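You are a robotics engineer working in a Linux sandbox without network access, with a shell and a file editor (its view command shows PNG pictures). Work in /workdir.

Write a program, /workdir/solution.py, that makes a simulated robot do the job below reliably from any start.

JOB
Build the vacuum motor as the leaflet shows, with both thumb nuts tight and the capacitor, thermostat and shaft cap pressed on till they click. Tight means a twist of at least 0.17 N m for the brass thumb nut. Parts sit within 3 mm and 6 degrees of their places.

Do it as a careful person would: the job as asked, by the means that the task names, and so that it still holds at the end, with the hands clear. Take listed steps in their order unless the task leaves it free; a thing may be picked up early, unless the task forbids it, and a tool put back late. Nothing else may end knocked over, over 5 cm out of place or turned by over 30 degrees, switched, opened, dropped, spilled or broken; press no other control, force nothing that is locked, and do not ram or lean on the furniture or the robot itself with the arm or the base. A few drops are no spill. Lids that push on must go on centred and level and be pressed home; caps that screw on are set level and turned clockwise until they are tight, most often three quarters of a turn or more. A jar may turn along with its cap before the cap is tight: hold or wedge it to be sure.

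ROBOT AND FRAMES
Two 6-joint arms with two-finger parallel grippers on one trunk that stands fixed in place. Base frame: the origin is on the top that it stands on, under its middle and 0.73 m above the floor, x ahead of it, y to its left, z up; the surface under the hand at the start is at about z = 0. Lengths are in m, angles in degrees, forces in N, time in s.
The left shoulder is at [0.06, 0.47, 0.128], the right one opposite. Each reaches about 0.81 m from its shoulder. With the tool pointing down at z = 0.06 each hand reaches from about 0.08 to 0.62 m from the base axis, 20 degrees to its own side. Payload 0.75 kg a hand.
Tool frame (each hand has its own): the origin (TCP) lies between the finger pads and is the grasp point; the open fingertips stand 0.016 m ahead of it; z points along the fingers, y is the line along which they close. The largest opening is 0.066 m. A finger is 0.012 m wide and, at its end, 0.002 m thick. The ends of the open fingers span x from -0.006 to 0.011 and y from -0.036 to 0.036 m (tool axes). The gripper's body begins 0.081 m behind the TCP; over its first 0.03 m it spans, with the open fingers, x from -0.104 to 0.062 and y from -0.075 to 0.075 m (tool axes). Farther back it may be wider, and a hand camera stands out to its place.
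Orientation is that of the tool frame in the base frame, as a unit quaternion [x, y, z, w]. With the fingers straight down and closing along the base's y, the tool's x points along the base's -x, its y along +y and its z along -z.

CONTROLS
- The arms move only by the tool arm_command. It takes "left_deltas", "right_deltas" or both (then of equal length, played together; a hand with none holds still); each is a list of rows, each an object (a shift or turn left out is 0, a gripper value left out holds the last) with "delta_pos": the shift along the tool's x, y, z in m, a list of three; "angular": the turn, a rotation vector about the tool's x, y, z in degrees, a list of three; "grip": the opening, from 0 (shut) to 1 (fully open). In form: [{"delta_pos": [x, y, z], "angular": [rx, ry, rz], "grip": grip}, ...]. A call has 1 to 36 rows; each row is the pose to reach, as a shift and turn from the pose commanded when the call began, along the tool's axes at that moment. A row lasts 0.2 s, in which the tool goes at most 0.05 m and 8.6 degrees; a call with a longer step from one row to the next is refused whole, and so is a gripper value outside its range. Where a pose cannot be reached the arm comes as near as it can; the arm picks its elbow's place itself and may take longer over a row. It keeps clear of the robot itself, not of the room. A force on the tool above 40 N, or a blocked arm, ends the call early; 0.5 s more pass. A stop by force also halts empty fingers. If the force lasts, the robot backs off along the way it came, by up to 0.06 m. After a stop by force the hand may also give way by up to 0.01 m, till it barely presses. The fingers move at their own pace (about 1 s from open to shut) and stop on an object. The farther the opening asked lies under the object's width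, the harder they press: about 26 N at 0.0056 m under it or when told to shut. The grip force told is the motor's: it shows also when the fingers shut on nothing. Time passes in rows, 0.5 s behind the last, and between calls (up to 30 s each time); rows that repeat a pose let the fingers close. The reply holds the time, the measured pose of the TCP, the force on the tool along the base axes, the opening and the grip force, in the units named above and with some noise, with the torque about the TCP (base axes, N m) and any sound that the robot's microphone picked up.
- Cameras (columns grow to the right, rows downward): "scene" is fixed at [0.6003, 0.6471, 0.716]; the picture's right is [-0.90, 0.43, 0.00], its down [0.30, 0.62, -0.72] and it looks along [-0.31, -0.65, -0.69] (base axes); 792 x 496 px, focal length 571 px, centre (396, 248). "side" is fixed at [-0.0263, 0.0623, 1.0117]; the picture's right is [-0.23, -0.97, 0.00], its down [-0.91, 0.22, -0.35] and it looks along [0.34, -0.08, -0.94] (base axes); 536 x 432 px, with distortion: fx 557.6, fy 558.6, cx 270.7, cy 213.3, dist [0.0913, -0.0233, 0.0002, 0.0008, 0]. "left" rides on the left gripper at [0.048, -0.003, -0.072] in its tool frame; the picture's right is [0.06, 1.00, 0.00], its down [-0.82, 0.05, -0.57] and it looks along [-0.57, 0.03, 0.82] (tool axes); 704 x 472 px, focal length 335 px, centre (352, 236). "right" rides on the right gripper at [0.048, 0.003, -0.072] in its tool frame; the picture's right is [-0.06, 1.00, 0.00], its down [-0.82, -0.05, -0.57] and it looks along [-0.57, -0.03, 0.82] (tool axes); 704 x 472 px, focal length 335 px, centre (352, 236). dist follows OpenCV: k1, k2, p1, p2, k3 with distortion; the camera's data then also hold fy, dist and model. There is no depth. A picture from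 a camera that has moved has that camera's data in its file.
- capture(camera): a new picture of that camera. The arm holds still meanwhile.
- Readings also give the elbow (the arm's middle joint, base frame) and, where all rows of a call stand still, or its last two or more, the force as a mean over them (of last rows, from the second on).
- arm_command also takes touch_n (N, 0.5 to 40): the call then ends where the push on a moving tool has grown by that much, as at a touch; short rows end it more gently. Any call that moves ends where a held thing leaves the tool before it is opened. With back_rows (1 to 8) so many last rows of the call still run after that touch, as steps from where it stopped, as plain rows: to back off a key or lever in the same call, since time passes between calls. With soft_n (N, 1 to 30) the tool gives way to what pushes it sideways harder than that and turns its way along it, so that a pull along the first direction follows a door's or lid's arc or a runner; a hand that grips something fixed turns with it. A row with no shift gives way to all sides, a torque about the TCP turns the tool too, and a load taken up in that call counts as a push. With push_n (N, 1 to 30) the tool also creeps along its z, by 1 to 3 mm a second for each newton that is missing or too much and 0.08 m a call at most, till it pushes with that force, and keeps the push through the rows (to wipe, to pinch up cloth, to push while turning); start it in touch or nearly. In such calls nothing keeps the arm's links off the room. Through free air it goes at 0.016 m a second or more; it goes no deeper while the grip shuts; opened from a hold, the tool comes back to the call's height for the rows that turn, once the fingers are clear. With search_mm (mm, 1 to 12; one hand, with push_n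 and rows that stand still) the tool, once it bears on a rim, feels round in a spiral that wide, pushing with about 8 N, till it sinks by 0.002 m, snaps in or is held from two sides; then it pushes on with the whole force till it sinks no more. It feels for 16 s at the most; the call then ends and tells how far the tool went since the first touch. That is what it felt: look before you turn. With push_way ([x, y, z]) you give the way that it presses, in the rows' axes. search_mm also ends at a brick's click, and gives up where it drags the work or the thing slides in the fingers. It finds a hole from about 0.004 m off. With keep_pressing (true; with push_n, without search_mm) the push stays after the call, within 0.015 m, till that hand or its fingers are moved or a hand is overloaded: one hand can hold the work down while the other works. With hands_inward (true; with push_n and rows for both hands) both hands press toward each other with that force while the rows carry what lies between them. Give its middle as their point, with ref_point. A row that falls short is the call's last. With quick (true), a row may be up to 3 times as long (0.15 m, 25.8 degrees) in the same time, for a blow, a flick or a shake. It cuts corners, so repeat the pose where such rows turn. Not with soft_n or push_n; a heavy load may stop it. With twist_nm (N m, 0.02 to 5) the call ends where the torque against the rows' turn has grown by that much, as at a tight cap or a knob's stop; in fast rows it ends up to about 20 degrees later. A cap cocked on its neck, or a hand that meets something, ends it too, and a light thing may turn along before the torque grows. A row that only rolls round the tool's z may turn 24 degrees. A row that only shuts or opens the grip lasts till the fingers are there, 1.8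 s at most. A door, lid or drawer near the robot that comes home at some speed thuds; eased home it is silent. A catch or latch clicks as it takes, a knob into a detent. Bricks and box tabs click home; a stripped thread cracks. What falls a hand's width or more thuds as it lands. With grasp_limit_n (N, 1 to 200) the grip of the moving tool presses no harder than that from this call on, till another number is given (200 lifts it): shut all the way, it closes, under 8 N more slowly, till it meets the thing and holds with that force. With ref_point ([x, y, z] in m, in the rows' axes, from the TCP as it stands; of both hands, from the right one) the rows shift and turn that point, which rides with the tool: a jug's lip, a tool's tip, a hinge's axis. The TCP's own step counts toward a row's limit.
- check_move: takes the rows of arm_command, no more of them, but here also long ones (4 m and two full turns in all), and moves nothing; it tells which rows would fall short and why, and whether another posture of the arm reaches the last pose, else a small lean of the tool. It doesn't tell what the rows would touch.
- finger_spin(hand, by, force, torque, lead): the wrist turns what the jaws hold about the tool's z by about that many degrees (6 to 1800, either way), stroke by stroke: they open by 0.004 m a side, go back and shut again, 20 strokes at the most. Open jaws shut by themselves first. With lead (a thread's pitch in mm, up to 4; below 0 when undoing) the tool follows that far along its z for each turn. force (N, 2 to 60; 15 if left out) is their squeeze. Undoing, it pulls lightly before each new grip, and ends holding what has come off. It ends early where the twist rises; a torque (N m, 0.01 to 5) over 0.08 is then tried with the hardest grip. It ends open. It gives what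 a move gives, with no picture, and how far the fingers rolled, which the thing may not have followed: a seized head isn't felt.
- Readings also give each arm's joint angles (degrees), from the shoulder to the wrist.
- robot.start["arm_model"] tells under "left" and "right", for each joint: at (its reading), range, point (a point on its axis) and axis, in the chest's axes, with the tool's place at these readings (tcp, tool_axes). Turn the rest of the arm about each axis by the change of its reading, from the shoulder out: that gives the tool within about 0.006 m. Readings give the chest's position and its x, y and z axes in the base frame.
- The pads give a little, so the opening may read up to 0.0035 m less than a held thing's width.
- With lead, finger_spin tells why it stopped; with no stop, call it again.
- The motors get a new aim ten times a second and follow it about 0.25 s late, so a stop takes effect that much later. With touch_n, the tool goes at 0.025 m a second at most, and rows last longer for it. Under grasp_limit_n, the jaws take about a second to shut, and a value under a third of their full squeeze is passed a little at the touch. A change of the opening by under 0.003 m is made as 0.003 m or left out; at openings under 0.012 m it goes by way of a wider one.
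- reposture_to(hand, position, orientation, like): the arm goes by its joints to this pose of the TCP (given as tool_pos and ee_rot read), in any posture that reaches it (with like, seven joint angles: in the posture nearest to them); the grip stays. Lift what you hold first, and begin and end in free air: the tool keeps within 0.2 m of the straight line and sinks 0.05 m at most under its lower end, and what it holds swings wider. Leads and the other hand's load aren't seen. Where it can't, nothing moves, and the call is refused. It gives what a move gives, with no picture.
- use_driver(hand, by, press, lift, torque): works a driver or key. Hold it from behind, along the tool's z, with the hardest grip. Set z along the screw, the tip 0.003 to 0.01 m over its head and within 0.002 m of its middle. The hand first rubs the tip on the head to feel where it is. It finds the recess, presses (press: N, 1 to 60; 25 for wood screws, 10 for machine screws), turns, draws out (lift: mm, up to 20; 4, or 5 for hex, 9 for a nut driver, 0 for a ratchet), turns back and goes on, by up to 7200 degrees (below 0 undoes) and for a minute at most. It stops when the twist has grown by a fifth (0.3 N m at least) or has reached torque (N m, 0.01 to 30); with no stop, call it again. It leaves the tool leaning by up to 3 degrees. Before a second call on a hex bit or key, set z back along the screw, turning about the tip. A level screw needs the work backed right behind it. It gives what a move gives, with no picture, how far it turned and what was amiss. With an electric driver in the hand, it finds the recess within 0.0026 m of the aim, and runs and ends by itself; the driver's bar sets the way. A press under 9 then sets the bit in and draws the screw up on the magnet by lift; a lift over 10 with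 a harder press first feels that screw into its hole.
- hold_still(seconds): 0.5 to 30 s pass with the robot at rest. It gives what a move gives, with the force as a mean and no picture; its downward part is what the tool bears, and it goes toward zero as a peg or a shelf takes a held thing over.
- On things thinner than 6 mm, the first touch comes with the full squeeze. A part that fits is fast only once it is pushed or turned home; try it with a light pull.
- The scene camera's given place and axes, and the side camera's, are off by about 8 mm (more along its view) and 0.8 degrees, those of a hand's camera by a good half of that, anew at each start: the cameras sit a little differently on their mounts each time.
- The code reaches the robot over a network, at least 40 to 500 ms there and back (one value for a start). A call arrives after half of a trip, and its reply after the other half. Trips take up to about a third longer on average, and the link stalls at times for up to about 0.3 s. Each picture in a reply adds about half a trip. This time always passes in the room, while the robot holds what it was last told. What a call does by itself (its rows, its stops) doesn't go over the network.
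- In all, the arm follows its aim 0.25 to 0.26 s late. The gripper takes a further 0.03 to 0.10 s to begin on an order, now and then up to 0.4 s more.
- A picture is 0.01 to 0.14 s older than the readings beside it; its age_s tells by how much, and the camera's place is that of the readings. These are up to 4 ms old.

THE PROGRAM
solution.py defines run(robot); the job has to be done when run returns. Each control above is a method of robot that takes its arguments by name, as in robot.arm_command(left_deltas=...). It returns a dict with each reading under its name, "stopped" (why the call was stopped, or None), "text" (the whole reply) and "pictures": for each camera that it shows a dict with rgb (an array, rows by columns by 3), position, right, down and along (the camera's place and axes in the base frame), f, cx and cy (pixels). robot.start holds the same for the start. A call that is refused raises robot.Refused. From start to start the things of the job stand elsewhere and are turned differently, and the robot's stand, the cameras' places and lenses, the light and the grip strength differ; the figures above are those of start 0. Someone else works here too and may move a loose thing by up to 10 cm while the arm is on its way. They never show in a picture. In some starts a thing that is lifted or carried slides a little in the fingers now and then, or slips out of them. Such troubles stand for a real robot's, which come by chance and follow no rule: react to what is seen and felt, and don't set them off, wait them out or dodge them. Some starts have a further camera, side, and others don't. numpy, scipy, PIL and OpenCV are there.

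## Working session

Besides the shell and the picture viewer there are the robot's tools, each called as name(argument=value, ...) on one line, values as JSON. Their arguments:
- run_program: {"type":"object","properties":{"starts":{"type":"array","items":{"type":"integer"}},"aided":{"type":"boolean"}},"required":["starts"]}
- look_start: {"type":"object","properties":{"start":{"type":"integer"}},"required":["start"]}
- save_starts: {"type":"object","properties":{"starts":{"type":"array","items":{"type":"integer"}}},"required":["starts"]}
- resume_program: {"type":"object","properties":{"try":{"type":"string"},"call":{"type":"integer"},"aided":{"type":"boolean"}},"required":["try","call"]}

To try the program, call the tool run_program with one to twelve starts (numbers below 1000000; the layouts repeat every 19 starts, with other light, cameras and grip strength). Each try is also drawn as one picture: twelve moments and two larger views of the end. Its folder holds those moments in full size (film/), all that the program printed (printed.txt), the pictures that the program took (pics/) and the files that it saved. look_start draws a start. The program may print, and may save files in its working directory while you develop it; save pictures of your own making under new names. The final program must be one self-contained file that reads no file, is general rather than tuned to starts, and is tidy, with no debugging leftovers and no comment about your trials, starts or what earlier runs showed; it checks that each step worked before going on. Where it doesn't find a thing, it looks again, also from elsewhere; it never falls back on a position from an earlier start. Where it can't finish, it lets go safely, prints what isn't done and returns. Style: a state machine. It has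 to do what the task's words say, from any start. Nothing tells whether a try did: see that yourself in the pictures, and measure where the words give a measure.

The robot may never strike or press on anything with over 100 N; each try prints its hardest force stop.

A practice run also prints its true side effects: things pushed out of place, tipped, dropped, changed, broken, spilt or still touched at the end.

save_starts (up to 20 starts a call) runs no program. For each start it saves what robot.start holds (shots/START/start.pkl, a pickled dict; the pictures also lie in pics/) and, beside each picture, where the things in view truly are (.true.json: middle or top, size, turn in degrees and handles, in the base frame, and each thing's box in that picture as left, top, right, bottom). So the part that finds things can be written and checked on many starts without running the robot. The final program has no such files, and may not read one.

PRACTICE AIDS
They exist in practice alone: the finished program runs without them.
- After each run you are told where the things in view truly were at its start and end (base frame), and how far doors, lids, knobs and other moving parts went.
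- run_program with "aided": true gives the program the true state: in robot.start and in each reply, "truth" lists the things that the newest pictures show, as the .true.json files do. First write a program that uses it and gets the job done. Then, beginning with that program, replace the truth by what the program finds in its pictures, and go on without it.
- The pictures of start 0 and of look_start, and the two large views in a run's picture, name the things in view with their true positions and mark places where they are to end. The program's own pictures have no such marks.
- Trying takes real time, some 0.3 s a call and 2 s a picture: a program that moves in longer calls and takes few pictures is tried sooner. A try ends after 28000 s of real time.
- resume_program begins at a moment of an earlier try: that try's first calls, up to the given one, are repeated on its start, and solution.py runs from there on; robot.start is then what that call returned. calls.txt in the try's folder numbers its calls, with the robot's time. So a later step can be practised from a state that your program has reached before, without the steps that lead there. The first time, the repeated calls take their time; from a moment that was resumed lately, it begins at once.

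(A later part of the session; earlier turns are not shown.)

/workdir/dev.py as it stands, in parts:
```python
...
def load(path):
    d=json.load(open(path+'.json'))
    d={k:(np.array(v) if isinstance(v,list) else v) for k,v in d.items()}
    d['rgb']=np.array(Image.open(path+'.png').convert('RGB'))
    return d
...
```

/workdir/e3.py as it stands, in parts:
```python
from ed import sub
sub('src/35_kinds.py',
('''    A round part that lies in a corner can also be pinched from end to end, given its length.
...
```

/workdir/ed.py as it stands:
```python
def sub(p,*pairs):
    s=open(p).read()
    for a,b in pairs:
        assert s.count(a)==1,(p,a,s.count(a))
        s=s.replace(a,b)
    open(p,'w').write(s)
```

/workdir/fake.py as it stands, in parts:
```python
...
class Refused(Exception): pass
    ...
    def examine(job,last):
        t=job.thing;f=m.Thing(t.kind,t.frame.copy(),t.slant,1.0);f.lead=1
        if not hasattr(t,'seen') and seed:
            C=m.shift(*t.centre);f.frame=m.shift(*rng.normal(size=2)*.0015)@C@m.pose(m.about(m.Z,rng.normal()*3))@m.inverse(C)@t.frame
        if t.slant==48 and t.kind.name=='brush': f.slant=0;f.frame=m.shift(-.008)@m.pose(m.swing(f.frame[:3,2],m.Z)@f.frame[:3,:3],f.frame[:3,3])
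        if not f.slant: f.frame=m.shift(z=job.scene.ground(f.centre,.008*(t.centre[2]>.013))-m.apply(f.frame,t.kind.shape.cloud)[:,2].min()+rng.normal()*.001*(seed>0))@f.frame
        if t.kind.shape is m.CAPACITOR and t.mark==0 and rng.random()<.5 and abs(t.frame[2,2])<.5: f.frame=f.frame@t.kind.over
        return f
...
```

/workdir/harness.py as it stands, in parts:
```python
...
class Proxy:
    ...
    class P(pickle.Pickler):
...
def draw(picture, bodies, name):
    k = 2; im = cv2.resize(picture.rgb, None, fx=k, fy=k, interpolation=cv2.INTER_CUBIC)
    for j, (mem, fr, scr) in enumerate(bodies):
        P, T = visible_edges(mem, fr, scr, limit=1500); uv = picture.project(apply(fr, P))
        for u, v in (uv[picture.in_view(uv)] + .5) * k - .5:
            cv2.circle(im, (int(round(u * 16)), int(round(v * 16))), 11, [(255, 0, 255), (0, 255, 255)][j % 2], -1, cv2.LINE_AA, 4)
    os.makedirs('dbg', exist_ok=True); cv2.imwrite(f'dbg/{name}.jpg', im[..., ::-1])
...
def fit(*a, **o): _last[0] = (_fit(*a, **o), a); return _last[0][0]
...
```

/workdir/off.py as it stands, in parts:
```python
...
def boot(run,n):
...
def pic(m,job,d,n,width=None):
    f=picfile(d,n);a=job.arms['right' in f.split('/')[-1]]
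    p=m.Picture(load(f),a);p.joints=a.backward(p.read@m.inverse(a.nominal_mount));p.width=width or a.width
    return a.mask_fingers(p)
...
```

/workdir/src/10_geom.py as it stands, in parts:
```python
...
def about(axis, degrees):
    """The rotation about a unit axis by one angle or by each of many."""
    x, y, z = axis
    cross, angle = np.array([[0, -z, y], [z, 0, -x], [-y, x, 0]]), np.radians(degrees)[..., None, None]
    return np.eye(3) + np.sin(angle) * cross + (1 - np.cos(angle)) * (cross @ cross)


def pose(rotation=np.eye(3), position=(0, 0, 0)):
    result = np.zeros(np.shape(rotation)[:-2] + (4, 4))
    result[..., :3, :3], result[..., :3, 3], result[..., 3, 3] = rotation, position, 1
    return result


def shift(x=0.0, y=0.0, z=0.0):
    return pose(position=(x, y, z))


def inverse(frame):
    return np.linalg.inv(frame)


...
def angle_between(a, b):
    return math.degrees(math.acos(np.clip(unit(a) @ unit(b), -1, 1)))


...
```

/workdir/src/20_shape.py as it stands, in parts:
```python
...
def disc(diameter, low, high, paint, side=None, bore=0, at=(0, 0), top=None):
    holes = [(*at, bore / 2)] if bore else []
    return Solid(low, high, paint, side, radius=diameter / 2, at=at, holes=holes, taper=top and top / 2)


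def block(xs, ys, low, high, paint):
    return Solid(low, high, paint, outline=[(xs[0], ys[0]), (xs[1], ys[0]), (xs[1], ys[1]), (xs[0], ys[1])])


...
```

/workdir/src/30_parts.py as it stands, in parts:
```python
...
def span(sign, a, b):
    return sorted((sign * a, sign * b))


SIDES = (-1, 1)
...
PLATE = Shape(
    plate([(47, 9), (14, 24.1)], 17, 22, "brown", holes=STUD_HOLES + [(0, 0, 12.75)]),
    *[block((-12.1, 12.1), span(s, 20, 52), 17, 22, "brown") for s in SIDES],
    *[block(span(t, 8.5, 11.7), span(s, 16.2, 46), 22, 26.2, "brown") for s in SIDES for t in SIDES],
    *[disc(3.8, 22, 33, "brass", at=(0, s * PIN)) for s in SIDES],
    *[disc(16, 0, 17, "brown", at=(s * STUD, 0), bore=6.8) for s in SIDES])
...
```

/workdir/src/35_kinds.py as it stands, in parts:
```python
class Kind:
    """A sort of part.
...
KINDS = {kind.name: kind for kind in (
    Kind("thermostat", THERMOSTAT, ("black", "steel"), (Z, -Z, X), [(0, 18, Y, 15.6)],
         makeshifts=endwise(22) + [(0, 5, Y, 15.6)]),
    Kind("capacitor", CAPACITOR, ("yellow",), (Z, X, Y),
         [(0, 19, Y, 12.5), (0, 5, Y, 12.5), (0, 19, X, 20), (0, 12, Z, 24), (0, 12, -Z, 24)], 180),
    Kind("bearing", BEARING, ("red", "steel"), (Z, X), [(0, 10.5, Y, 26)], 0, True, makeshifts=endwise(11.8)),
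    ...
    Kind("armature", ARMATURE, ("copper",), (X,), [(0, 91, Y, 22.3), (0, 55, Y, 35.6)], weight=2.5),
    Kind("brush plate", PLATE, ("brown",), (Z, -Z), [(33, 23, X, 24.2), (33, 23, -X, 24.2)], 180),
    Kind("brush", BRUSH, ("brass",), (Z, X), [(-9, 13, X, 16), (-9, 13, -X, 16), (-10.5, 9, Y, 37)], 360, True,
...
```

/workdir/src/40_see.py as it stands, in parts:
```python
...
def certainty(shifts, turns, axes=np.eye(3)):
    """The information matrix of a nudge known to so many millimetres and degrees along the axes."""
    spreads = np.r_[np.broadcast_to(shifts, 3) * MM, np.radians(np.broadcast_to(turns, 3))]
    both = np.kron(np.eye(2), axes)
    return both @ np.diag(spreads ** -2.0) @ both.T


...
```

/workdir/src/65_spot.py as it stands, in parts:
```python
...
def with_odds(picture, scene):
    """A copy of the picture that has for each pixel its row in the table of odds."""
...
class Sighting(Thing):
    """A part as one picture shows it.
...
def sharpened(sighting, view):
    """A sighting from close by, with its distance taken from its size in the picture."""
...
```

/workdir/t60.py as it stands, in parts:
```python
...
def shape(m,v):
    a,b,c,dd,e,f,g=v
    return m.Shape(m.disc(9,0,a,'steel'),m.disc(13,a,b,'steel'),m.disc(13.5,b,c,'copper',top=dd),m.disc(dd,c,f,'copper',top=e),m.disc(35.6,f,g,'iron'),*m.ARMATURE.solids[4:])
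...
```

```bash
cd /workdir; cat src/80_track.py | head -120; cat src/75_steps.py; cat harness.py | head -70
```

```text
# ---------------------------------------------------------------- following a held part

def sight_noise(frame, vagueness):
    """How far a good fit may be off: little across the line of sight, more along it, most for vague, slender things."""
    shifts = np.array([0.6, 0.6, 6 * vagueness]) * np.linalg.norm(frame[:3, 3])
    return variance(shifts, 0.3 * vagueness, swing(Z, frame[:3, 3]))


class Carry:
    """A part in the fingers, and where its goal lies as the arm that holds it reckons.

    The unknowns are four poses: the part's in the hand, that of the goal on a perfect motor,
    that of the other hand's camera, and the play of the member that the part meets at the goal.
    """

    def __init__(self, scene, move):
        self.scene, self.arm, self.kind, self.grasp = scene, move.arm, move.source.kind, move.grasp
        self.held, self.spot, self.eye, self.play = inverse(move.grasp.frame), scene.housing, np.eye(4), np.eye(4)
        self.place, self.members, self.mates = np.eye(4), [], []
        self.doubt = np.zeros((24, 24))
        self.loosen(2.0, 4.0)

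    @property
    def part(self):
        return self.arm.tool @ self.held

    @property
    def goal(self):
        return self.spot @ self.play

    @property
    def offset(self):
        """The part's pose as seen from its goal."""
        return inverse(self.goal) @ self.part

    @property
    def holds(self):
        return self.arm.width > 0.4 * self.grasp.width

    def loosen(self, slide, swivel):
        """Allows for the part having slid and swivelled between the pads."""
        pinch = TIP - 0.004 * Z - self.held[:3, 3]
        self.doubt[:6, :6] += variance(np.array([1, 0.15, 1]) * slide, np.array([0.3, 1, 0.3]) * swivel, pivot=pinch)

    def drift(self, millimetres):
        """Allows for the housing having been pushed, and for the arm not having moved quite as it read."""
        self.doubt[6:12, 6:12] += variance(millimetres, 0.3 * millimetres)

    def aim_at(self, place, mates):
        """Takes a place on the housing as the goal."""
        self.spot, self.place, self.play, self.mates = self.spot @ inverse(self.place) @ place, place, np.eye(4), mates
        self.members = [(shape, inverse(place) @ seat) for shape, seat in self.scene.built]
        self.doubt[6:], self.doubt[:, 6:] = 0, 0
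        self.doubt[6:12, 6:12] = variance(3, 1)
        if ARMATURE in mates:
            self.doubt[18:, 18:] = variance(0.4, (0.8, 0.8, 0.01), pivot=(0.05 - place[2, 3]) * Z)
        elif mates:
            self.doubt[18:, 18:] = variance(0.5, (0.2, 0.2, 0.7), pivot=inverse(place)[:3, 3] * [1, 1, 0])

    def measure(self, picture, body, least=0.4, share=0.15, **options):
        """Fits the "part", the "motor" or the "mate" in a picture and learns from it; returns the score, 0 if poor."""
        tool, own = self.arm.tool, picture.arm is self.arm

        def changed(change):
            return map(nudge, (self.held, self.spot, self.eye, self.play), change.reshape(4, 6))

        def predict(change, body=body):
            held, spot, eye, play = changed(change)
            camera = tool @ self.arm.mount if own else eye
            return inverse(camera) @ {"part": tool @ held, "motor": spot, "mate": spot @ play}[body]

        pieces = [("part", self.kind.shape, np.eye(4))] + [
            ("mate" if shape in self.mates else "motor", shape, seat) for shape, seat in self.members]
        frames = {name: predict(np.zeros(24), name) for name in ("part", "motor", "mate")}
        members = [(shape, seat) for name, shape, seat in pieces if name == body]
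        screens = [(shape, frames[name] @ seat) for name, shape, seat in pieces if name != body]
        screens += [] if own else hand_at(frames["part"] @ inverse(self.held), self.grasp.width)
        vagueness = {"motor": 1, "mate": 8, "part": 1 if own else max(1, 0.05 / self.kind.shape.radius)}[body]
        noise = functools.partial(sight_noise, vagueness=vagueness)
        found, change, doubt = fit_and_learn(picture, members, predict, self.doubt, noise, screens=screens, **options)
        if found.score < least or found.shown < share:
            return 0
        self.held, self.spot, self.eye, self.play = changed(change)
        self.doubt = doubt
        return found.score

    def guess(self):
        """A copy in which to try another account of a picture."""
        other = copy.copy(self)
        other.doubt = self.doubt.copy()
        return other

    def adopt(self, guess):
        vars(self).update(vars(guess))

    def check(self, picture):
        """Finds the part in its own hand's picture, whether it has stayed put in the fingers, slid down or rolled."""
        if not self.holds:
            raise Trouble("the part is not in the fingers")
        to_camera = inverse(self.arm.tool @ self.arm.mount)
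        motor = [(shape, to_camera @ self.spot @ seat) for shape, seat in self.members]
        if hidden(apply(to_camera @ self.part, self.kind.shape.cloud[::9]), motor).mean() > 0.5:
            return self.loosen(0.7, 1.5)
        before = self.guess()
        self.loosen(0.3, 1)
        best = self.measure(picture, "part", least=0.33, tries=9)
        for count, (drop, spin) in enumerate(itertools.product((0, 0.005, 0.01), self.kind.spins)):
            if count == 0 or best < SURE_FIT:
                slid = before.guess()
                slid.loosen(3, 6)
                slid.held = shift(*-drop * self.arm.tool[2, :3]) @ slid.held @ spin
                score = slid.measure(picture, "part", slide=30, tries=24)
                if score > best + 0.05:
                    best = score
                    self.adopt(slid)
        if not best:
            raise Trouble("the part is not in the fingers")



# ---------------------------------------------------------------- the leaflet

HOVER = 0.018
THREAD_START = 0.006
ELBOWROOM = 0.006
FREE_TURNING, MOST_TURNING = 1600, 4000
# Twists as the wrist reads them, some 0.04 N m over what the nut gets. Each further tug at a snug nut asks for less.
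SNUG_TWIST, TIGHT_TWISTS = 0.12, (0.31, 0.27, 0.24, 0.22, 0.21)


class Step:
    """A part goes to a place on the housing.

    On its way down something has to enter at each gate: a height above the place, and the members that it meets there.
    """

    def __init__(self, name, place, gates, yaw=0, ending="rest", leans=(-50, 50), drop=0):
        self.kind, self.ending, self.leans = KINDS[name], ending, leans
        self.place = pose(about(Z, yaw), np.array(place) * MM)
        self.gates, self.drop = [(height * MM, mates) for height, mates in gates], drop * MM

    def site(self, scene, thing):
        frames = scene.housing @ shift(z=self.drop) @ self.place @ self.kind.twins()
        obstacles = round_about(scene.obstacles([thing]), frames[0, :3, 3])
        return Site(scene, self.kind, frames[frames[:, 2, 2] > 0], obstacles, rise=self.gates[0][0] + HOVER,
                    slack=0.007, least=0.0005, leans=self.leans, turning=self.ending == "screw", screens=scene.bodies())


STEPS = [
    Step("thermostat", (27, -41.8, DECK), [(5.5, [])], ending="click", leans=(-30, 30)),
    Step("capacitor", (-26, -40.9, DECK), [(5.7, [])], ending="click", leans=(-30, 30)),
    Step("bearing", (0, 0, DECK), [(4.6, [])], drop=2),
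    *[Step("steel spacer", (s * STUD, 0, DECK), [(114, [rod])]) for s, rod in zip(SIDES, RODS)],
    Step("field coil", (0, 0, 69), [(82, RODS)]),
    Step("armature", (0, 0, 32), [(73, [COIL]), (24, [])], leans=(-56, 56)),
    Step("brush plate", (0, 0, 98.2), [(77, [ARMATURE]), (60, RODS), (22.5, [])]),
    *[Step("brush", (0, s * PIN, 120.4), [(11.5, [PLATE])], yaw=90 - 90 * s) for s in SIDES],
    *[Step("nylon spacer", (s * STUD, 0, 120.4), [(37.6, [rod])]) for s, rod in zip(SIDES, RODS)],
    Step("end bracket", (0, 0, 139.4), [(52.6, [ARMATURE]), (18.6, RODS)]),
    *[Step("thumb nut", (s * STUD, 0, 145.2), [(12.8, [rod])], ending="screw", leans=(0, 10))
      for s, rod in zip(SIDES, RODS)],
    Step("bearing", (0, 0, 145.2), [(46.8, [ARMATURE]), (4.7, [BRACKET])], drop=2),
    Step("fan", (0, 0, 158), [(34, [ARMATURE])]),
    Step("shaft cap", (0, 0, 182), [(10, [ARMATURE])], ending="click", leans=(-30, 30))]


# ======== DEV HARNESS
import pickle, io, os, time, traceback, json
np.set_printoptions(precision=1, suppress=True, linewidth=200)
class Proxy:
    def __init__(s, r, n=0): s._r, s.n, s.t, s.start, s.Refused = r, n, 0, r.start, r.Refused
    def __getattr__(s, k):
        f = getattr(s._r, k)
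        def call(**kw):
            s.n += 1; out = f(**kw); s.t = out.get('t', s.t); s.last = out
            odd = [l for l in out['text'].split('\n') if not re.match(r't:|left_|right_|chest |(left|right) joints allow|hardest press|stops so far', l)]
            if k != 'capture' and (out.get('stopped') or odd): LOG('  !', k, out.get('stopped'), odd)
            return out
        return call
def _shared():
    d = {}
    for k, v in list(globals().items()):
        if isinstance(v, (Shape, Hull)) or (isinstance(v, type) and k[0].isupper() and v.__module__ == Job.__module__): d['g:' + k] = v
    for i, v in enumerate(RODS): d[f'r:{i}'] = v
    for k, v in KINDS.items(): d['k:' + k] = v
    for i, v in enumerate(STEPS): d[f's:{i}'] = v
    return d
def _new(cls): return cls.__new__(cls)
def snapshot(obj, path):
    ids = {id(v): k for k, v in _shared().items()}; ids[id(_new)] = 'new'
    class P(pickle.Pickler):
        def persistent_id(s, o):
            if isinstance(o, Proxy): return 'robot'
            if isinstance(o, Picture): return 'none'
            return ids.get(id(o))
        def reducer_override(s, o):
            if id(type(o)) in ids and not isinstance(o, BaseException):
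                st = dict(o.__dict__)
                if isinstance(o, Job): st['pictures'] = []
                if isinstance(o, Site): st.update(strains=None, choices=None, stances={}, obstacles=None, screens=())
                if isinstance(o, Arm): st['reply'] = {k: v for k, v in st['reply'].items() if k != 'pictures'}
                return _new, (type(o),), st
            return NotImplemented
    with open(path, 'wb') as f: P(f).dump(obj)
def unsnap(path, robot):
    d = {**_shared(), 'robot': robot, 'none': None, 'new': _new}
    class U(pickle.Unpickler):
        def persistent_load(s, k): return d[k]
    return U(open(path, 'rb')).load()
_log = []
def LOG(*a):
    with open('log.txt', 'a') as f: print(ROBOT.n, f'{ROBOT.t:.0f}s', *a, file=f)
def mm(v): return np.round(np.asarray(v) * 1e3, 1)
def show_pose(F): return f'{mm(F[:3,3])} {np.round(np.degrees(turn_vector(F[:3,:3])),1)}'
def draw(picture, bodies, name):
    k = 2; im = cv2.resize(picture.rgb, None, fx=k, fy=k, interpolation=cv2.INTER_CUBIC)
    for j, (mem, fr, scr) in enumerate(bodies):
        P, T = visible_edges(mem, fr, scr, limit=1500); uv = picture.project(apply(fr, P))
        for u, v in (uv[picture.in_view(uv)] + .5) * k - .5:
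            cv2.circle(im, (int(round(u * 16)), int(round(v * 16))), 11, [(255, 0, 255), (0, 255, 255)][j % 2], -1, cv2.LINE_AA, 4)
    os.makedirs('dbg', exist_ok=True); cv2.imwrite(f'dbg/{name}.jpg', im[..., ::-1])
_fal = fit_and_learn; _drawn = [None, []]
def fit_and_learn(picture, members, predict, doubt, noise, **o):
    out = _fal(picture, members, predict, doubt, noise, **o)
    if len(doubt) < 30:
        if _drawn[0] is not picture: _drawn[:] = picture, []
        _drawn[1].append((members, out[0].frame, o.get('screens', ())))
        draw(picture, _drawn[1], f'{ROBOT.n:04d}_{picture.arm.name}')
        LOG(f'    fit {picture.arm.name[0]} n{len(members)} {out[0].score:.2f} shown {out[0].shown:.2f} d', mm(gap(predict(np.zeros(len(doubt))), out[0].frame)[:3]))
    return out
_exam = Job.examine
def examine(job, last):
    o = _exam(job, last); draw(o.view, [([(o.kind.shape, np.eye(4))], inverse(o.view.camera) @ o.frame, ())], f'{ROBOT.n:04d}_{o.view.arm.name}')
    LOG(f'    seen {o.kind.name} q{o.quality:.2f} lead {o.lead:.2f} n{len(job.pictures)} at', mm(o.centre), 'moved', mm(o.centre - job.thing.centre), f'{o.kind.difference(o.frame, job.thing.frame):.0f}deg tilt {angle_between(o.frame[:3,2],Z):.0f}', f'mark {o.mark:.2f}' if o.mark else ''); return o
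```

```bash
cd /workdir; sed -n 50,69p src/30_parts.py; cat > t99.py <<'E'
from off import *
from scipy.spatial import ConvexHull
m,job,d=boot('052_start111',421)
for n in ('brush plate','end bracket','fan'):
    k=m.KINDS[n];P=k.shape.cloud;c=P.mean(0);print(n,'com',c*1e3,'centre',k.shape.centre*1e3)
    H=ConvexHull(P);eq=H.equations
    # roll-down basins
    rng=np.random.default_rng(0);res={}
    V=P[H.vertices]-c
    def h(u): return (-(V@u)).max()
    for i in range(300):
        u=rng.normal(size=3);u/=np.linalg.norm(u)
        for s in (0.05,0.02,0.005):
            for it in range(200):
                c2=u+rng.normal(size=(24,3))*s;c2/=np.linalg.norm(c2,axis=1)[:,None]
                hs=(-(V@c2.T)).max(0)
                if hs.min()<h(u)-1e-7:u=c2[hs.argmin()]
                else:break
        key=tuple(np.round([abs(u[0]),abs(u[1]),u[2]],1)) if n!='fan' else round(u[2],1)
        res.setdefault(key,[]).append(h(u))
    for kk,v in sorted(res.items(),key=lambda x:-len(x[1]))[:8]:print('  ',kk,len(v),round(np.mean(v)*1e3,1))
    for ax in (m.X,m.Y):
        print('  tilt heights',[(t,round(h(m.about(ax,t)@m.Z)*1e3,1)) for t in range(0,181,10)])
print(job.scene.mat)
E
python3 t99.py; sed -n 1,140p src/50_arm.py
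```

```text
PLATE = Shape(
    plate([(47, 9), (14, 24.1)], 17, 22, "brown", holes=STUD_HOLES + [(0, 0, 12.75)]),
    *[block((-12.1, 12.1), span(s, 20, 52), 17, 22, "brown") for s in SIDES],
    *[block(span(t, 8.5, 11.7), span(s, 16.2, 46), 22, 26.2, "brown") for s in SIDES for t in SIDES],
    *[disc(3.8, 22, 33, "brass", at=(0, s * PIN)) for s in SIDES],
    *[disc(16, 0, 17, "brown", at=(s * STUD, 0), bore=6.8) for s in SIDES])
BRUSH = Shape(disc(16, 0, 17.8, "black", bore=5.5), block((-8, 8), (-24.5, -6), 0, 18, "brass"),
              block((-3.2, 3.2), (-29, -24.5), 3, 14, "black"), step=1)
NYLON = Shape(disc(16, 0, 18.6, "white", bore=6.4), step=1)
BRACKET = Shape(
    plate([(49, 10.1), (15, 26.7)], 0, 5.7, "grey", holes=STUD_HOLES + [(0, 0, 7.6)]),
    disc(35.8, 5.7, 10.4, "grey", bore=26.5),
    *[block((-12, 12), span(s, 21.9, 26.7), 5.7, 13.6, "grey") for s in SIDES])
NUT = Shape(disc(22, 10, 22, "brass", bore=5.8), disc(14.4, 0, 10, "brass", bore=5.8), step=1)
BLADE = np.array([(9.4, -1), (24.5, -1), (24.5, 1), (9.4, 1)])
FAN = Shape(disc(50, 0, 2.5, "white", bore=9.7), disc(19.2, 2.5, 24, "white", bore=9.7),
            *[Solid(2.5, 13.5, "white", outline=BLADE @ about(Z, angle)[:2, :2]) for angle in range(0, 360, 45)])
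CAP = Shape(disc(17.2, 0, 10, "red", bore=9.6), disc(17.2, 10, 12.3, "red"),
            disc(17.2, 12.3, 14.6, "red", top=13.5), step=1)
STAND = Shape(disc(44, 0, 27, "wood", bore=10.2))
brush plate com [-0.2 -0.2 18.2] centre [ 0.   0.  16.5]
   (np.float64(0.2), np.float64(0.0), np.float64(-1.0)) 116 14.9
   (np.float64(0.0), np.float64(0.0), np.float64(1.0)) 71 18.2
   (np.float64(0.0), np.float64(0.0), np.float64(-1.0)) 17 14.9
   (np.float64(0.1), np.float64(0.0), np.float64(-1.0)) 16 14.9
   (np.float64(0.0), np.float64(0.3), np.float64(1.0)) 15 19.6
   (np.float64(0.0), np.float64(0.3), np.float64(0.9)) 15 19.8
   (np.float64(0.8), np.float64(0.6), np.float64(-0.0)) 14 41.6
   (np.float64(0.0), np.float64(0.2), np.float64(1.0)) 11 19.5
  tilt heights [(0, np.float64(18.2)), (10, np.float64(19.3)), (20, np.float64(19.9)), (30, np.float64(27.1)), (40, np.float64(34.5)), (50, np.float64(40.8)), (60, np.float64(45.8)), (70, np.float64(49.5)), (80, np.float64(51.6)), (90, np.float64(52.2)), (100, np.float64(52.1)), (110, np.float64(50.4)), (120, np.float64(47.1)), (130, np.float64(43.2)), (140, np.float64(39.6)), (150, np.float64(34.8)), (160, np.float64(29.0)), (170, np.float64(22.2)), (180, np.float64(14.8))]
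  tilt heights [(0, np.float64(18.2)), (10, np.float64(25.8)), (20, np.float64(32.7)), (30, np.float64(38.6)), (40, np.float64(43.3)), (50, np.float64(46.7)), (60, np.float64(48.7)), (70, np.float64(49.2)), (80, np.float64(48.2)), (90, np.float64(46.8)), (100, np.float64(46.7)), (110, np.float64(45.3)), (120, np.float64(42.4)), (130, np.float64(38.3)), (140, np.float64(33.0)), (150, np.float64(26.7)), (160, np.float64(19.6)), (170, np.float64(14.9)), (180, np.float64(14.8))]
end bracket com [-0.3 -0.3  4.1] centre [0.  0.  6.8]
   (np.float64(0.0), np.float64(0.0), np.float64(-1.0)) 129 9.5
   (np.float64(0.0), np.float64(0.0), np.float64(1.0)) 128 4.2
   (np.float64(0.0), np.float64(1.0), np.float64(0.0)) 42 26.7
   (np.float64(0.0), np.float64(0.9), np.float64(0.4)) 1 26.2
  tilt heights [(0, np.float64(4.1)), (10, np.float64(8.8)), (20, np.float64(13.1)), (30, np.float64(17.1)), (40, np.float64(20.5)), (50, np.float64(23.3)), (60, np.float64(25.4)), (70, np.float64(26.7)), (80, np.float64(27.3)), (90, np.float64(27.0)), (100, np.float64(28.2)), (110, np.float64(28.6)), (120, np.float64(28.1)), (130, np.float64(26.7)), (140, np.float64(24.6)), (150, np.float64(21.7)), (160, np.float64(18.1)), (170, np.float64(14.0)), (180, np.float64(9.5))]
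  tilt heights [(0, np.float64(4.1)), (10, np.float64(12.5)), (20, np.float64(20.5)), (30, np.float64(27.9)), (40, np.float64(34.5)), (50, np.float64(39.9)), (60, np.float64(44.2)), (70, np.float64(47.2)), (80, np.float64(48.7)), (90, np.float64(48.7)), (100, np.float64(48.2)), (110, np.float64(46.3)), (120, np.float64(42.9)), (130, np.float64(38.3)), (140, np.float64(32.5)), (150, np.float64(25.7)), (160, np.float64(18.1)), (170, np.float64(11.3)), (180, np.float64(9.5))]
fan com [-0.1 -0.2  6.2] centre [-0.  0. 12.]
   1.0 114 6.3
   -0.8 109 19.8
   -0.2 34 23.5
   -0.3 26 23.2
   -1.0 17 17.8
  tilt heights [(0, np.float64(6.2)), (10, np.float64(10.5)), (20, np.float64(14.5)), (30, np.float64(18.0)), (40, np.float64(20.9)), (50, np.float64(23.3)), (60, np.float64(24.9)), (70, np.float64(25.7)), (80, np.float64(25.8)), (90, np.float64(25.1)), (100, np.float64(24.8)), (110, np.float64(24.9)), (120, np.float64(24.3)), (130, np.float64(23.0)), (140, np.float64(20.9)), (150, np.float64(20.2)), (160, np.float64(20.0)), (170, np.float64(19.2)), (180, np.float64(17.8))]
  tilt heights [(0, np.float64(6.2)), (10, np.float64(10.5)), (20, np.float64(14.4)), (30, np.float64(17.8)), (40, np.float64(20.8)), (50, np.float64(23.1)), (60, np.float64(24.7)), (70, np.float64(25.5)), (80, np.float64(25.6)), (90, np.float64(24.9)), (100, np.float64(24.6)), (110, np.float64(24.7)), (120, np.float64(24.1)), (130, np.float64(22.8)), (140, np.float64(20.8)), (150, np.float64(20.1)), (160, np.float64(19.9)), (170, np.float64(19.1)), (180, np.float64(17.8))]
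[[ 0.2 -0.3]
 [ 0.5  0.4]]


# ---------------------------------------------------------------- the hand's shape, in its tool frame

OPENING = 0.066
FOREARM_RADIUS = 0.04
TIP = np.array([2.5, 0, 17]) * MM
FINGER_SECTIONS = [(17.6, -2.5, 7.5, 0, 2), (-25, -17.5, 21, 4, 22), (-47, -27, 33, 6, 27), (-75, -17, 26, 8, 27)]


def corners(xs, ys, zs):
    return np.array([(x, y, z) for x in xs for y in ys for z in zs], float) * MM


FINGER = [Hull(np.vstack([corners((x0, x1), (y0, y1), [z]) for z, x0, x1, y0, y1 in FINGER_SECTIONS[i:i + 2]]))
          for i in range(3)]
WHOLE_FINGER = Hull(np.vstack([piece.points for piece in FINGER]))
BODY = [Hull(points) for points in (
    corners((-17, 26), (-77, 77), (-103, -73)), corners((25, 64), (-10, 10), (-92, -71)),
    corners((-36, 28), (-28, 28), (-150, -80)), corners((-36, 36), (-36, 36), (-265, -150)),
    np.vstack([corners([x], (-27, 27), [z]) for x, z in
               ((-98, -101), (-114, -130), (-70, -148), (-52, -116), (-30, -115), (-30, -140))]))]


def fingers_at(opening):
    """The pieces of both fingers, each with its place in the tool frame."""
    return [(piece, np.diag([1, side, 1, 1]) @ shift(y=opening / 2)) for piece in FINGER for side in SIDES]


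def hand_at(tool, opening):
    return [(piece, tool @ place) for piece, place in fingers_at(opening)] + [(piece, tool) for piece in BODY]


@functools.lru_cache(maxsize=64)
def hand_corners(opening):
    fingers = [apply(place, piece.points) for piece, place in fingers_at(opening)]
    return np.vstack(fingers), np.vstack([piece.points for piece in BODY])


def hand_distances(points, tool, opening):
    """How far the nearest of the points lie from the fingers and from the body of a hand at that pose."""
    x, y, z = local = tool[:3, :3].T @ (points - tool[:3, 3]).T
    low, high = (z < 0.04) & (abs(x) < 0.05) & (abs(y) < opening / 2 + 0.045), (z < -0.04) & (abs(y) < 0.11) & (x < 0.1)
    fingers = WHOLE_FINGER.distances(np.array([x[low], abs(y[low]) - opening / 2, z[low]])).min(initial=0.04)
    local = local[:, high]
    return np.array([fingers, min(piece.distances(local).min(initial=0.04) for piece in BODY)])


def finger_edges(opening):
    lines = []
    for side in SIDES:
        def at(x, y, z):
            return x, side * (opening / MM / 2 + y), z
        lines += [(at(-2.3, -0.3, 16), at(7.4, -0.3, 16)), (at(-2.3, -0.3, 16), at(-19.8, 4.6, -32.5)),
                  (at(7.4, 1.7, 16), at(14, 15.8, -16.5))]
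    return Wire(*lines)


def tool_axes(lean, towards, roll=0):
    """The fingers point down, leant towards a heading; with no roll the camera is under the hand."""
    return about(Z, towards) @ about(Y, 180 - lean) @ about(Z, roll)


# ---------------------------------------------------------------- the arms

class Trouble(Exception):
    """A step went wrong in a way that a new look may mend."""


class Arm:
    """One arm. Joint angles are in degrees as the motors read them; tool poses are true ones."""

    LOWEST = np.array([-165, -95, 25, -150, 14, -168.0])
    HIGHEST = np.array([165, 66, 168, 150, 121, 168.0])
    LOADS = np.array([[0, 0, 0], [1, 0.45, 0.12], [0, 1, 0.3], [0, 0, 0], [0, 0, 1], [0, 0, 0]])
    SAG, SAG_BY_LOAD = np.array([[0, -0.18, 0.1, 0, 0, 0], [0, -0.88, -0.63, 0, -0.15, 0]])
    FRICTION, FRICTION_BY_LOAD = np.array([[0.24, 0.32, 0.42, 0.2, 0.2, 0.18], [0, 0.51, 0, 0, 0.08, 0]])
    STIFFNESS = np.array([63, 250, 280, 43, 75, 9.0])
    ERROR_SPREAD = np.r_[0.9, 0.8, 0.9, 2.2, 1.6, 2.1, [0.45] * 6, 1.3, 0.7, 1.0, [0.3] * 3]
    MIDDLE = np.array([0, 0, 80, 0, 85, 0])

    def __init__(self, robot, name):
        self.robot, self.name = robot, name
        model = robot.start["arm_model"][name]
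        points = np.array(model["point"])
        upper = points[3] - points[1]
        self.shoulder = np.round(points[1] + robot.start["chest position"], 3)
        self.side = np.sign(self.shoulder[1])
        self.lengths = np.linalg.norm([upper, points[5] - points[3], model["tcp"] - points[5]], axis=1)
        self.bend = model["at"][3] - angle_between(upper, points[5] - points[3])
        self.errors, self.skew, self.sounds, self.burden = np.zeros(len(self.ERROR_SPREAD)), np.zeros(6), [], 0
        self.read(robot.start)
        self.lose_aim()
        camera = Picture(robot.start["pictures"][name]).read
        self.mount = self.nominal_mount = inverse(self.forward(self.joints)) @ camera

    def forward(self, joints):
        waist, shoulder, elbow, twist, pitch, roll = np.moveaxis(joints, -1, 0)
        base = about(Z, waist)
        fore = base @ about(Y, shoulder + elbow)
        axes = fore @ about(Z, twist) @ about(Y, pitch) @ about(Z, roll)
        links = np.stack([(base @ about(Y, shoulder + self.bend))[..., 2], fore[..., 2], axes[..., 2]], -1)
        return pose(axes, self.shoulder + links @ self.lengths)

    def backward(self, frames):
        """Joint angles for one pose or many; a pose beyond reach gives an elbow below its limit."""
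        upper, fore, hand = self.lengths
        wrist = frames[..., :3, 3] - hand * frames[..., :3, 2] - self.shoulder
        reach = np.linalg.norm(wrist, axis=-1)
        waist, slant = np.arctan2(wrist[..., 1], wrist[..., 0]), np.arccos(wrist[..., 2] / reach)
        back = np.arccos(np.clip((upper ** 2 + reach ** 2 - fore ** 2) / (2 * upper * reach), -1, 1))
        ahead = np.arccos(np.clip((fore ** 2 + reach ** 2 - upper ** 2) / (2 * fore * reach), -1, 1))
        arm = about(Z, np.degrees(waist)) @ about(Y, np.degrees(slant + ahead))
        rest = np.swapaxes(arm, -1, -2) @ frames[..., :3, :3]
        angles = [waist, slant - back, back + ahead, np.arctan2(rest[..., 1, 2], rest[..., 0, 2]),
                  np.arccos(np.clip(rest[..., 2, 2], -1, 1)), np.arctan2(rest[..., 2, 1], -rest[..., 2, 0])]
        return np.degrees(np.stack(angles, -1)) + [0, -self.bend, self.bend, 0, 0, 0]

    def spare(self, joints):
        """How many degrees the joints stay inside their limits."""
        return np.minimum(joints - self.LOWEST, self.HIGHEST - joints).min(-1)

    def tool_at(self, joints, errors=None):
        """The true pose: the joints' readings are off in zero and in scale, and the hand sits a little askew."""
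        errors = self.errors if errors is None else errors
        true = joints + errors[:6] + errors[6:12] * np.radians(joints - self.MIDDLE)
        return self.forward(true) @ pose(turn(np.radians(errors[15:])), errors[12:15] * MM)

    def wrist_at(self, tool):
        """The frame whose z is the axis of the wrist's roll, for a tool pose."""
        return tool @ inverse(pose(turn(np.radians(self.errors[15:])), self.errors[12:15] * MM))

    def joints_for(self, tool, rounds=3):
        joints = self.backward(tool)
        for _ in range(rounds):
            joints = self.backward(tool @ inverse(self.tool_at(joints)) @ self.forward(joints))
        return joints

    def reaches(self, tool):
        return self.spare(self.joints_for(tool)) > 0
```

```bash
cd /workdir; grep -n "^STUD\|^PIN\|PIN =" src/30_parts.py; python3 - <<'E'
from ed import sub
sub('src/35_kinds.py',('''Kind("brush plate", PLATE, ("brown",), (Z, -Z), ''','''Kind("brush plate", PLATE, ("brown",), (Z, about(Y, 167) @ Z),
         '''))
sub('src/30_parts.py',('''    *[disc(3.8, 22, 33,''','''    *[block((-3, 3), span(s, 44, 50), 0, 17, "brown") for s in SIDES],
    *[disc(3.8, 22, 33,'''))
E
cat > t100.py <<'E'
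from off import *
m,job,d=boot('052_start111',421)
ps=[pic(m,job,d,n) for n in (423,425)]
job.pictures=ps
f=job.examine([])
ims=[]
for p in ps:
    s=m.sharpened(m.sharpened(f,m.with_odds(p,job.scene)),m.with_odds(p,job.scene));print(s.quality,m.angle_between(s.frame[:3,2],m.Z),s.centre)
    m.draw(p,[([(s.kind.shape,np.eye(4))],m.inverse(p.camera)@s.frame,())],'x')
    ims.append(cv2.imread('dbg/x.jpg')[:500,400:1000])
cv2.imwrite('v/a.png',cv2.resize(np.hstack(ims),None,fx=1.4,fy=1.4))
E
python3 t100.py
```

```text
5:STUD, PIN, DECK = 38, 42.5, 44
6:STUD_HOLES = [(-STUD, 0, 3.4), (STUD, 0, 3.4)]Traceback (most recent call last):
  File "/workdir/t100.py", line 5, in <module>
    f=job.examine([])
  File "/workdir/harness.py", line 69, in examine
    o = _exam(job, last); draw(o.view, [([(o.kind.shape, np.eye(4))], inverse(o.view.camera) @ o.frame, ())], f'{ROBOT.n:04d}_{o.view.arm.name}')
  File "/workdir/src/90_job.py", line 108, in examine
    raise Trouble("the part is not where it was")
sol.Trouble: the part is not where it was
```

View /workdir/v/a.png

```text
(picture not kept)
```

```bash
cd /workdir; cat > t100.py <<'E'
from off import *
m,job,d=boot('052_start111',421)
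ps=[pic(m,job,d,n) for n in (423,425)]
th=job.thing;print(th.centre,m.angle_between(th.frame[:3,2],m.Z))
ims=[]
sh=th.kind.shape
for p in ps:
    v=m.with_odds(p,job.scene);best=None
    for ty in (-13,0,13):
      for yaw in (-10,0,10):
        mid=m.inverse(p.camera)@th.frame@m.shift(*sh.centre)@m.pose(m.about(m.Y,ty)@m.about(m.Z,yaw))
        f=m.fit(v,[(sh,m.shift(*-sh.centre))],mid,m.certainty(5,8),slide=30,tries=24)
        s=m.Sighting(th.kind,v,f,0)
        if best is None or s.quality>best.quality:best=s;sc=f.score
    s=best;print(s.quality,sc,s.frame[2,:3],s.centre)
    m.draw(p,[([(s.kind.shape,np.eye(4))],m.inverse(p.camera)@s.frame,())],'x')
    ims.append(cv2.imread('dbg/x.jpg')[:450,420:960])
cv2.imwrite('v/a.png',cv2.resize(np.hstack(ims),None,fx=1.6,fy=1.6))
E
python3 t100.py
```

```text
[0.4 0.3 0. ] 0.19973556574949136
-0.3504153499979076 0.5805834840818392 [0.1 0.4 0.9] [0.4 0.3 0. ]
-0.3948094264105928 0.5912000506761946 [-0.   0.5  0.9] [0.4 0.3 0. ]
```

View /workdir/v/a.png

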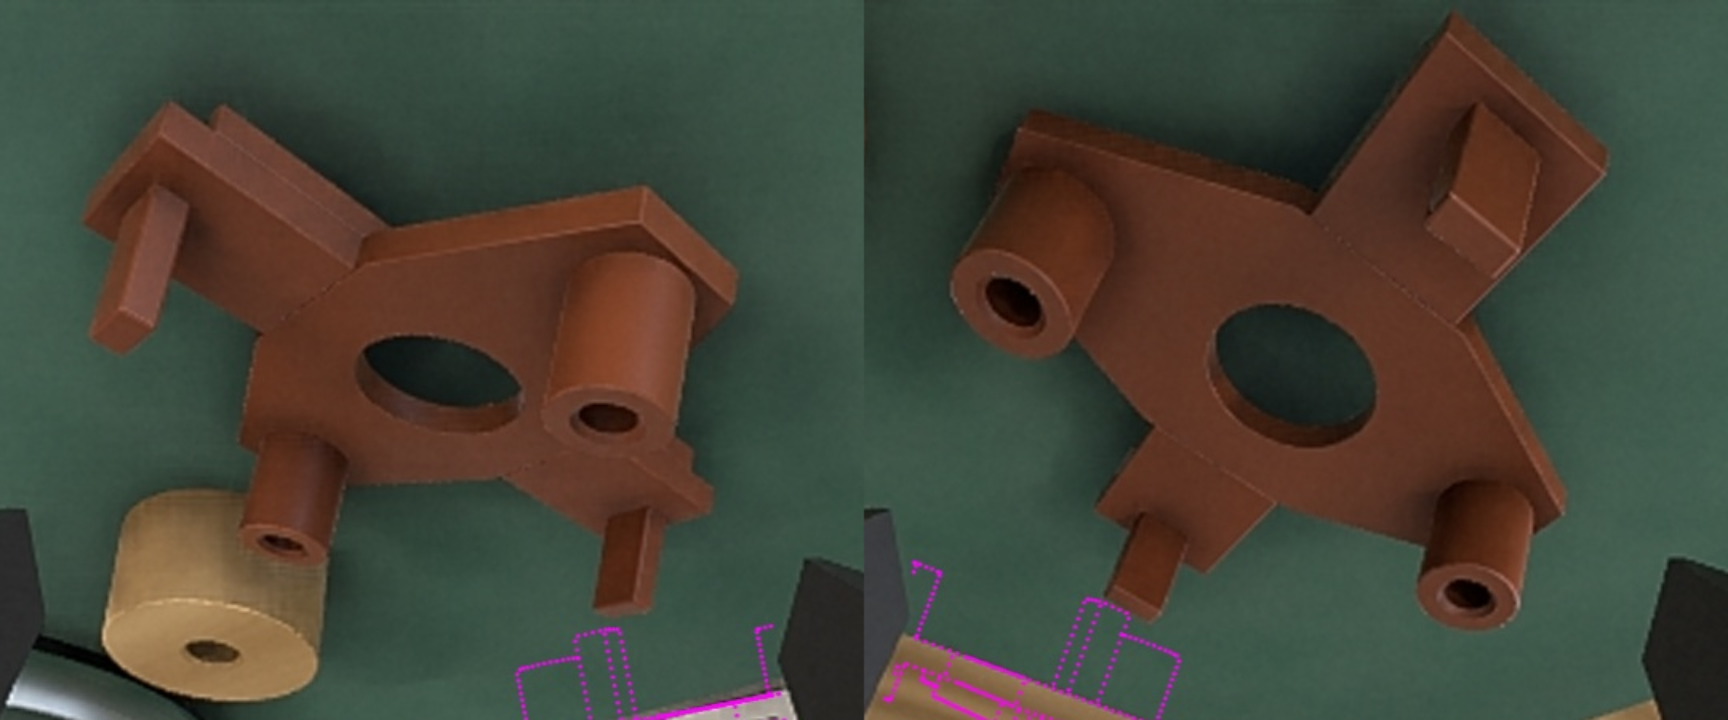

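```bash
cd /workdir; sed -i "s/^th=job.thing;/np.set_printoptions(precision=3);th=[t for t in job.scene.things if t.kind.name=='brush plate'][0];/" t100.py; python3 t100.py
```

```text
[0.32  0.258 0.029] 178.20272210480536
1.3236779868147954 0.6172243862300774 [-0.234  0.002 -0.972] [0.322 0.257 0.029]
1.4370783813303718 0.6882237730989328 [-0.232  0.004 -0.973] [0.321 0.258 0.029]
```

View /workdir/v/a.png

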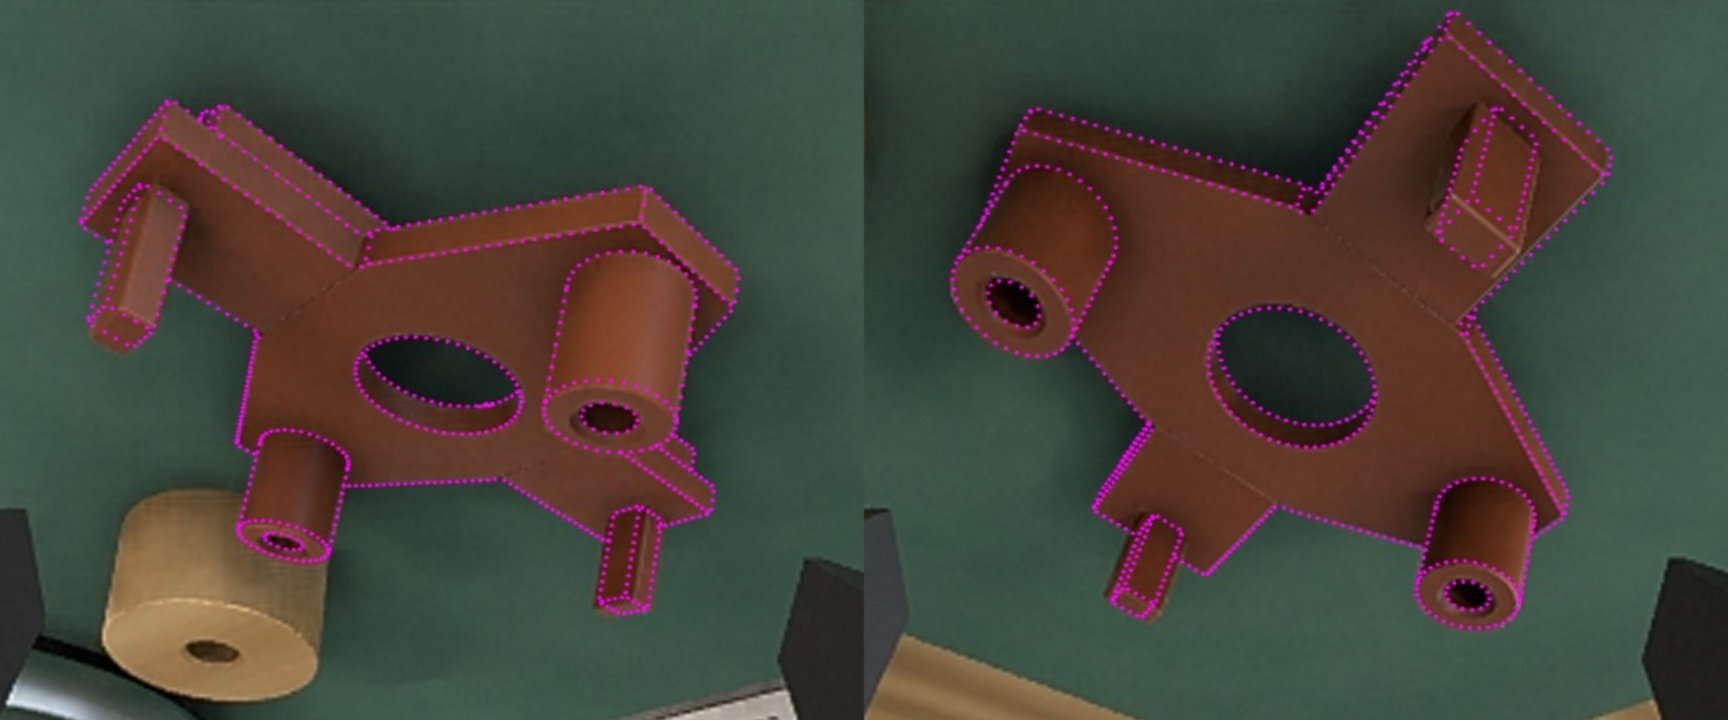

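```bash
cd /workdir; sed -i 's/block((-3, 3), span(s, 44, 50), 0, 17/block((-4.3, 4.3), span(s, 44.2, 49.8), 0, 17/' src/30_parts.py; python3 - <<'E'
import json,glob
for f in sorted(glob.glob('shots/*/pics/*scene*.true.json')+glob.glob('shots/*/*scene*.true.json'))[:22]:
    J=json.load(open(f));T=J if isinstance(J,list) else J.get('things',J)
    out=[]
    for t in T:
        s=json.dumps(t)
        if any(w in s[:60] for w in ('leaf','mat"','sheet','manual','instr')): out.append(s[:230])
    print(f,out)
E
python3 - <<'E'
from off import *
m,job,d=boot('052_start104',356)
np.set_printoptions(precision=3)
print(job.scene.mat, sorted(int(f.split('/')[-1][:-4]) for f in glob.glob(d+'/snap/*'))[-24:])
E
```

```text
shots/0/pics/000_scene.true.json []
shots/1/pics/000_scene.true.json []
shots/10/pics/000_scene.true.json []
shots/11/pics/000_scene.true.json []
shots/12/pics/000_scene.true.json []
shots/13/pics/000_scene.true.json []
shots/14/pics/000_scene.true.json []
shots/15/pics/000_scene.true.json []
shots/16/pics/000_scene.true.json []
shots/17/pics/000_scene.true.json []
shots/18/pics/000_scene.true.json []
shots/2/pics/000_scene.true.json []
shots/3/pics/000_scene.true.json []
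shots/4/pics/000_scene.true.json []
shots/5/pics/000_scene.true.json []
shots/6/pics/000_scene.true.json []
shots/7/pics/000_scene.true.json []
shots/8/pics/000_scene.true.json []
shots/9/pics/000_scene.true.json []
[[ 0.214 -0.283]
 [ 0.514  0.471]] [332, 335, 337, 343, 349, 356, 434, 436, 512, 514, 594, 596, 676, 678, 754, 756, 832, 834, 915, 917, 997, 999, 1077, 1079]
```

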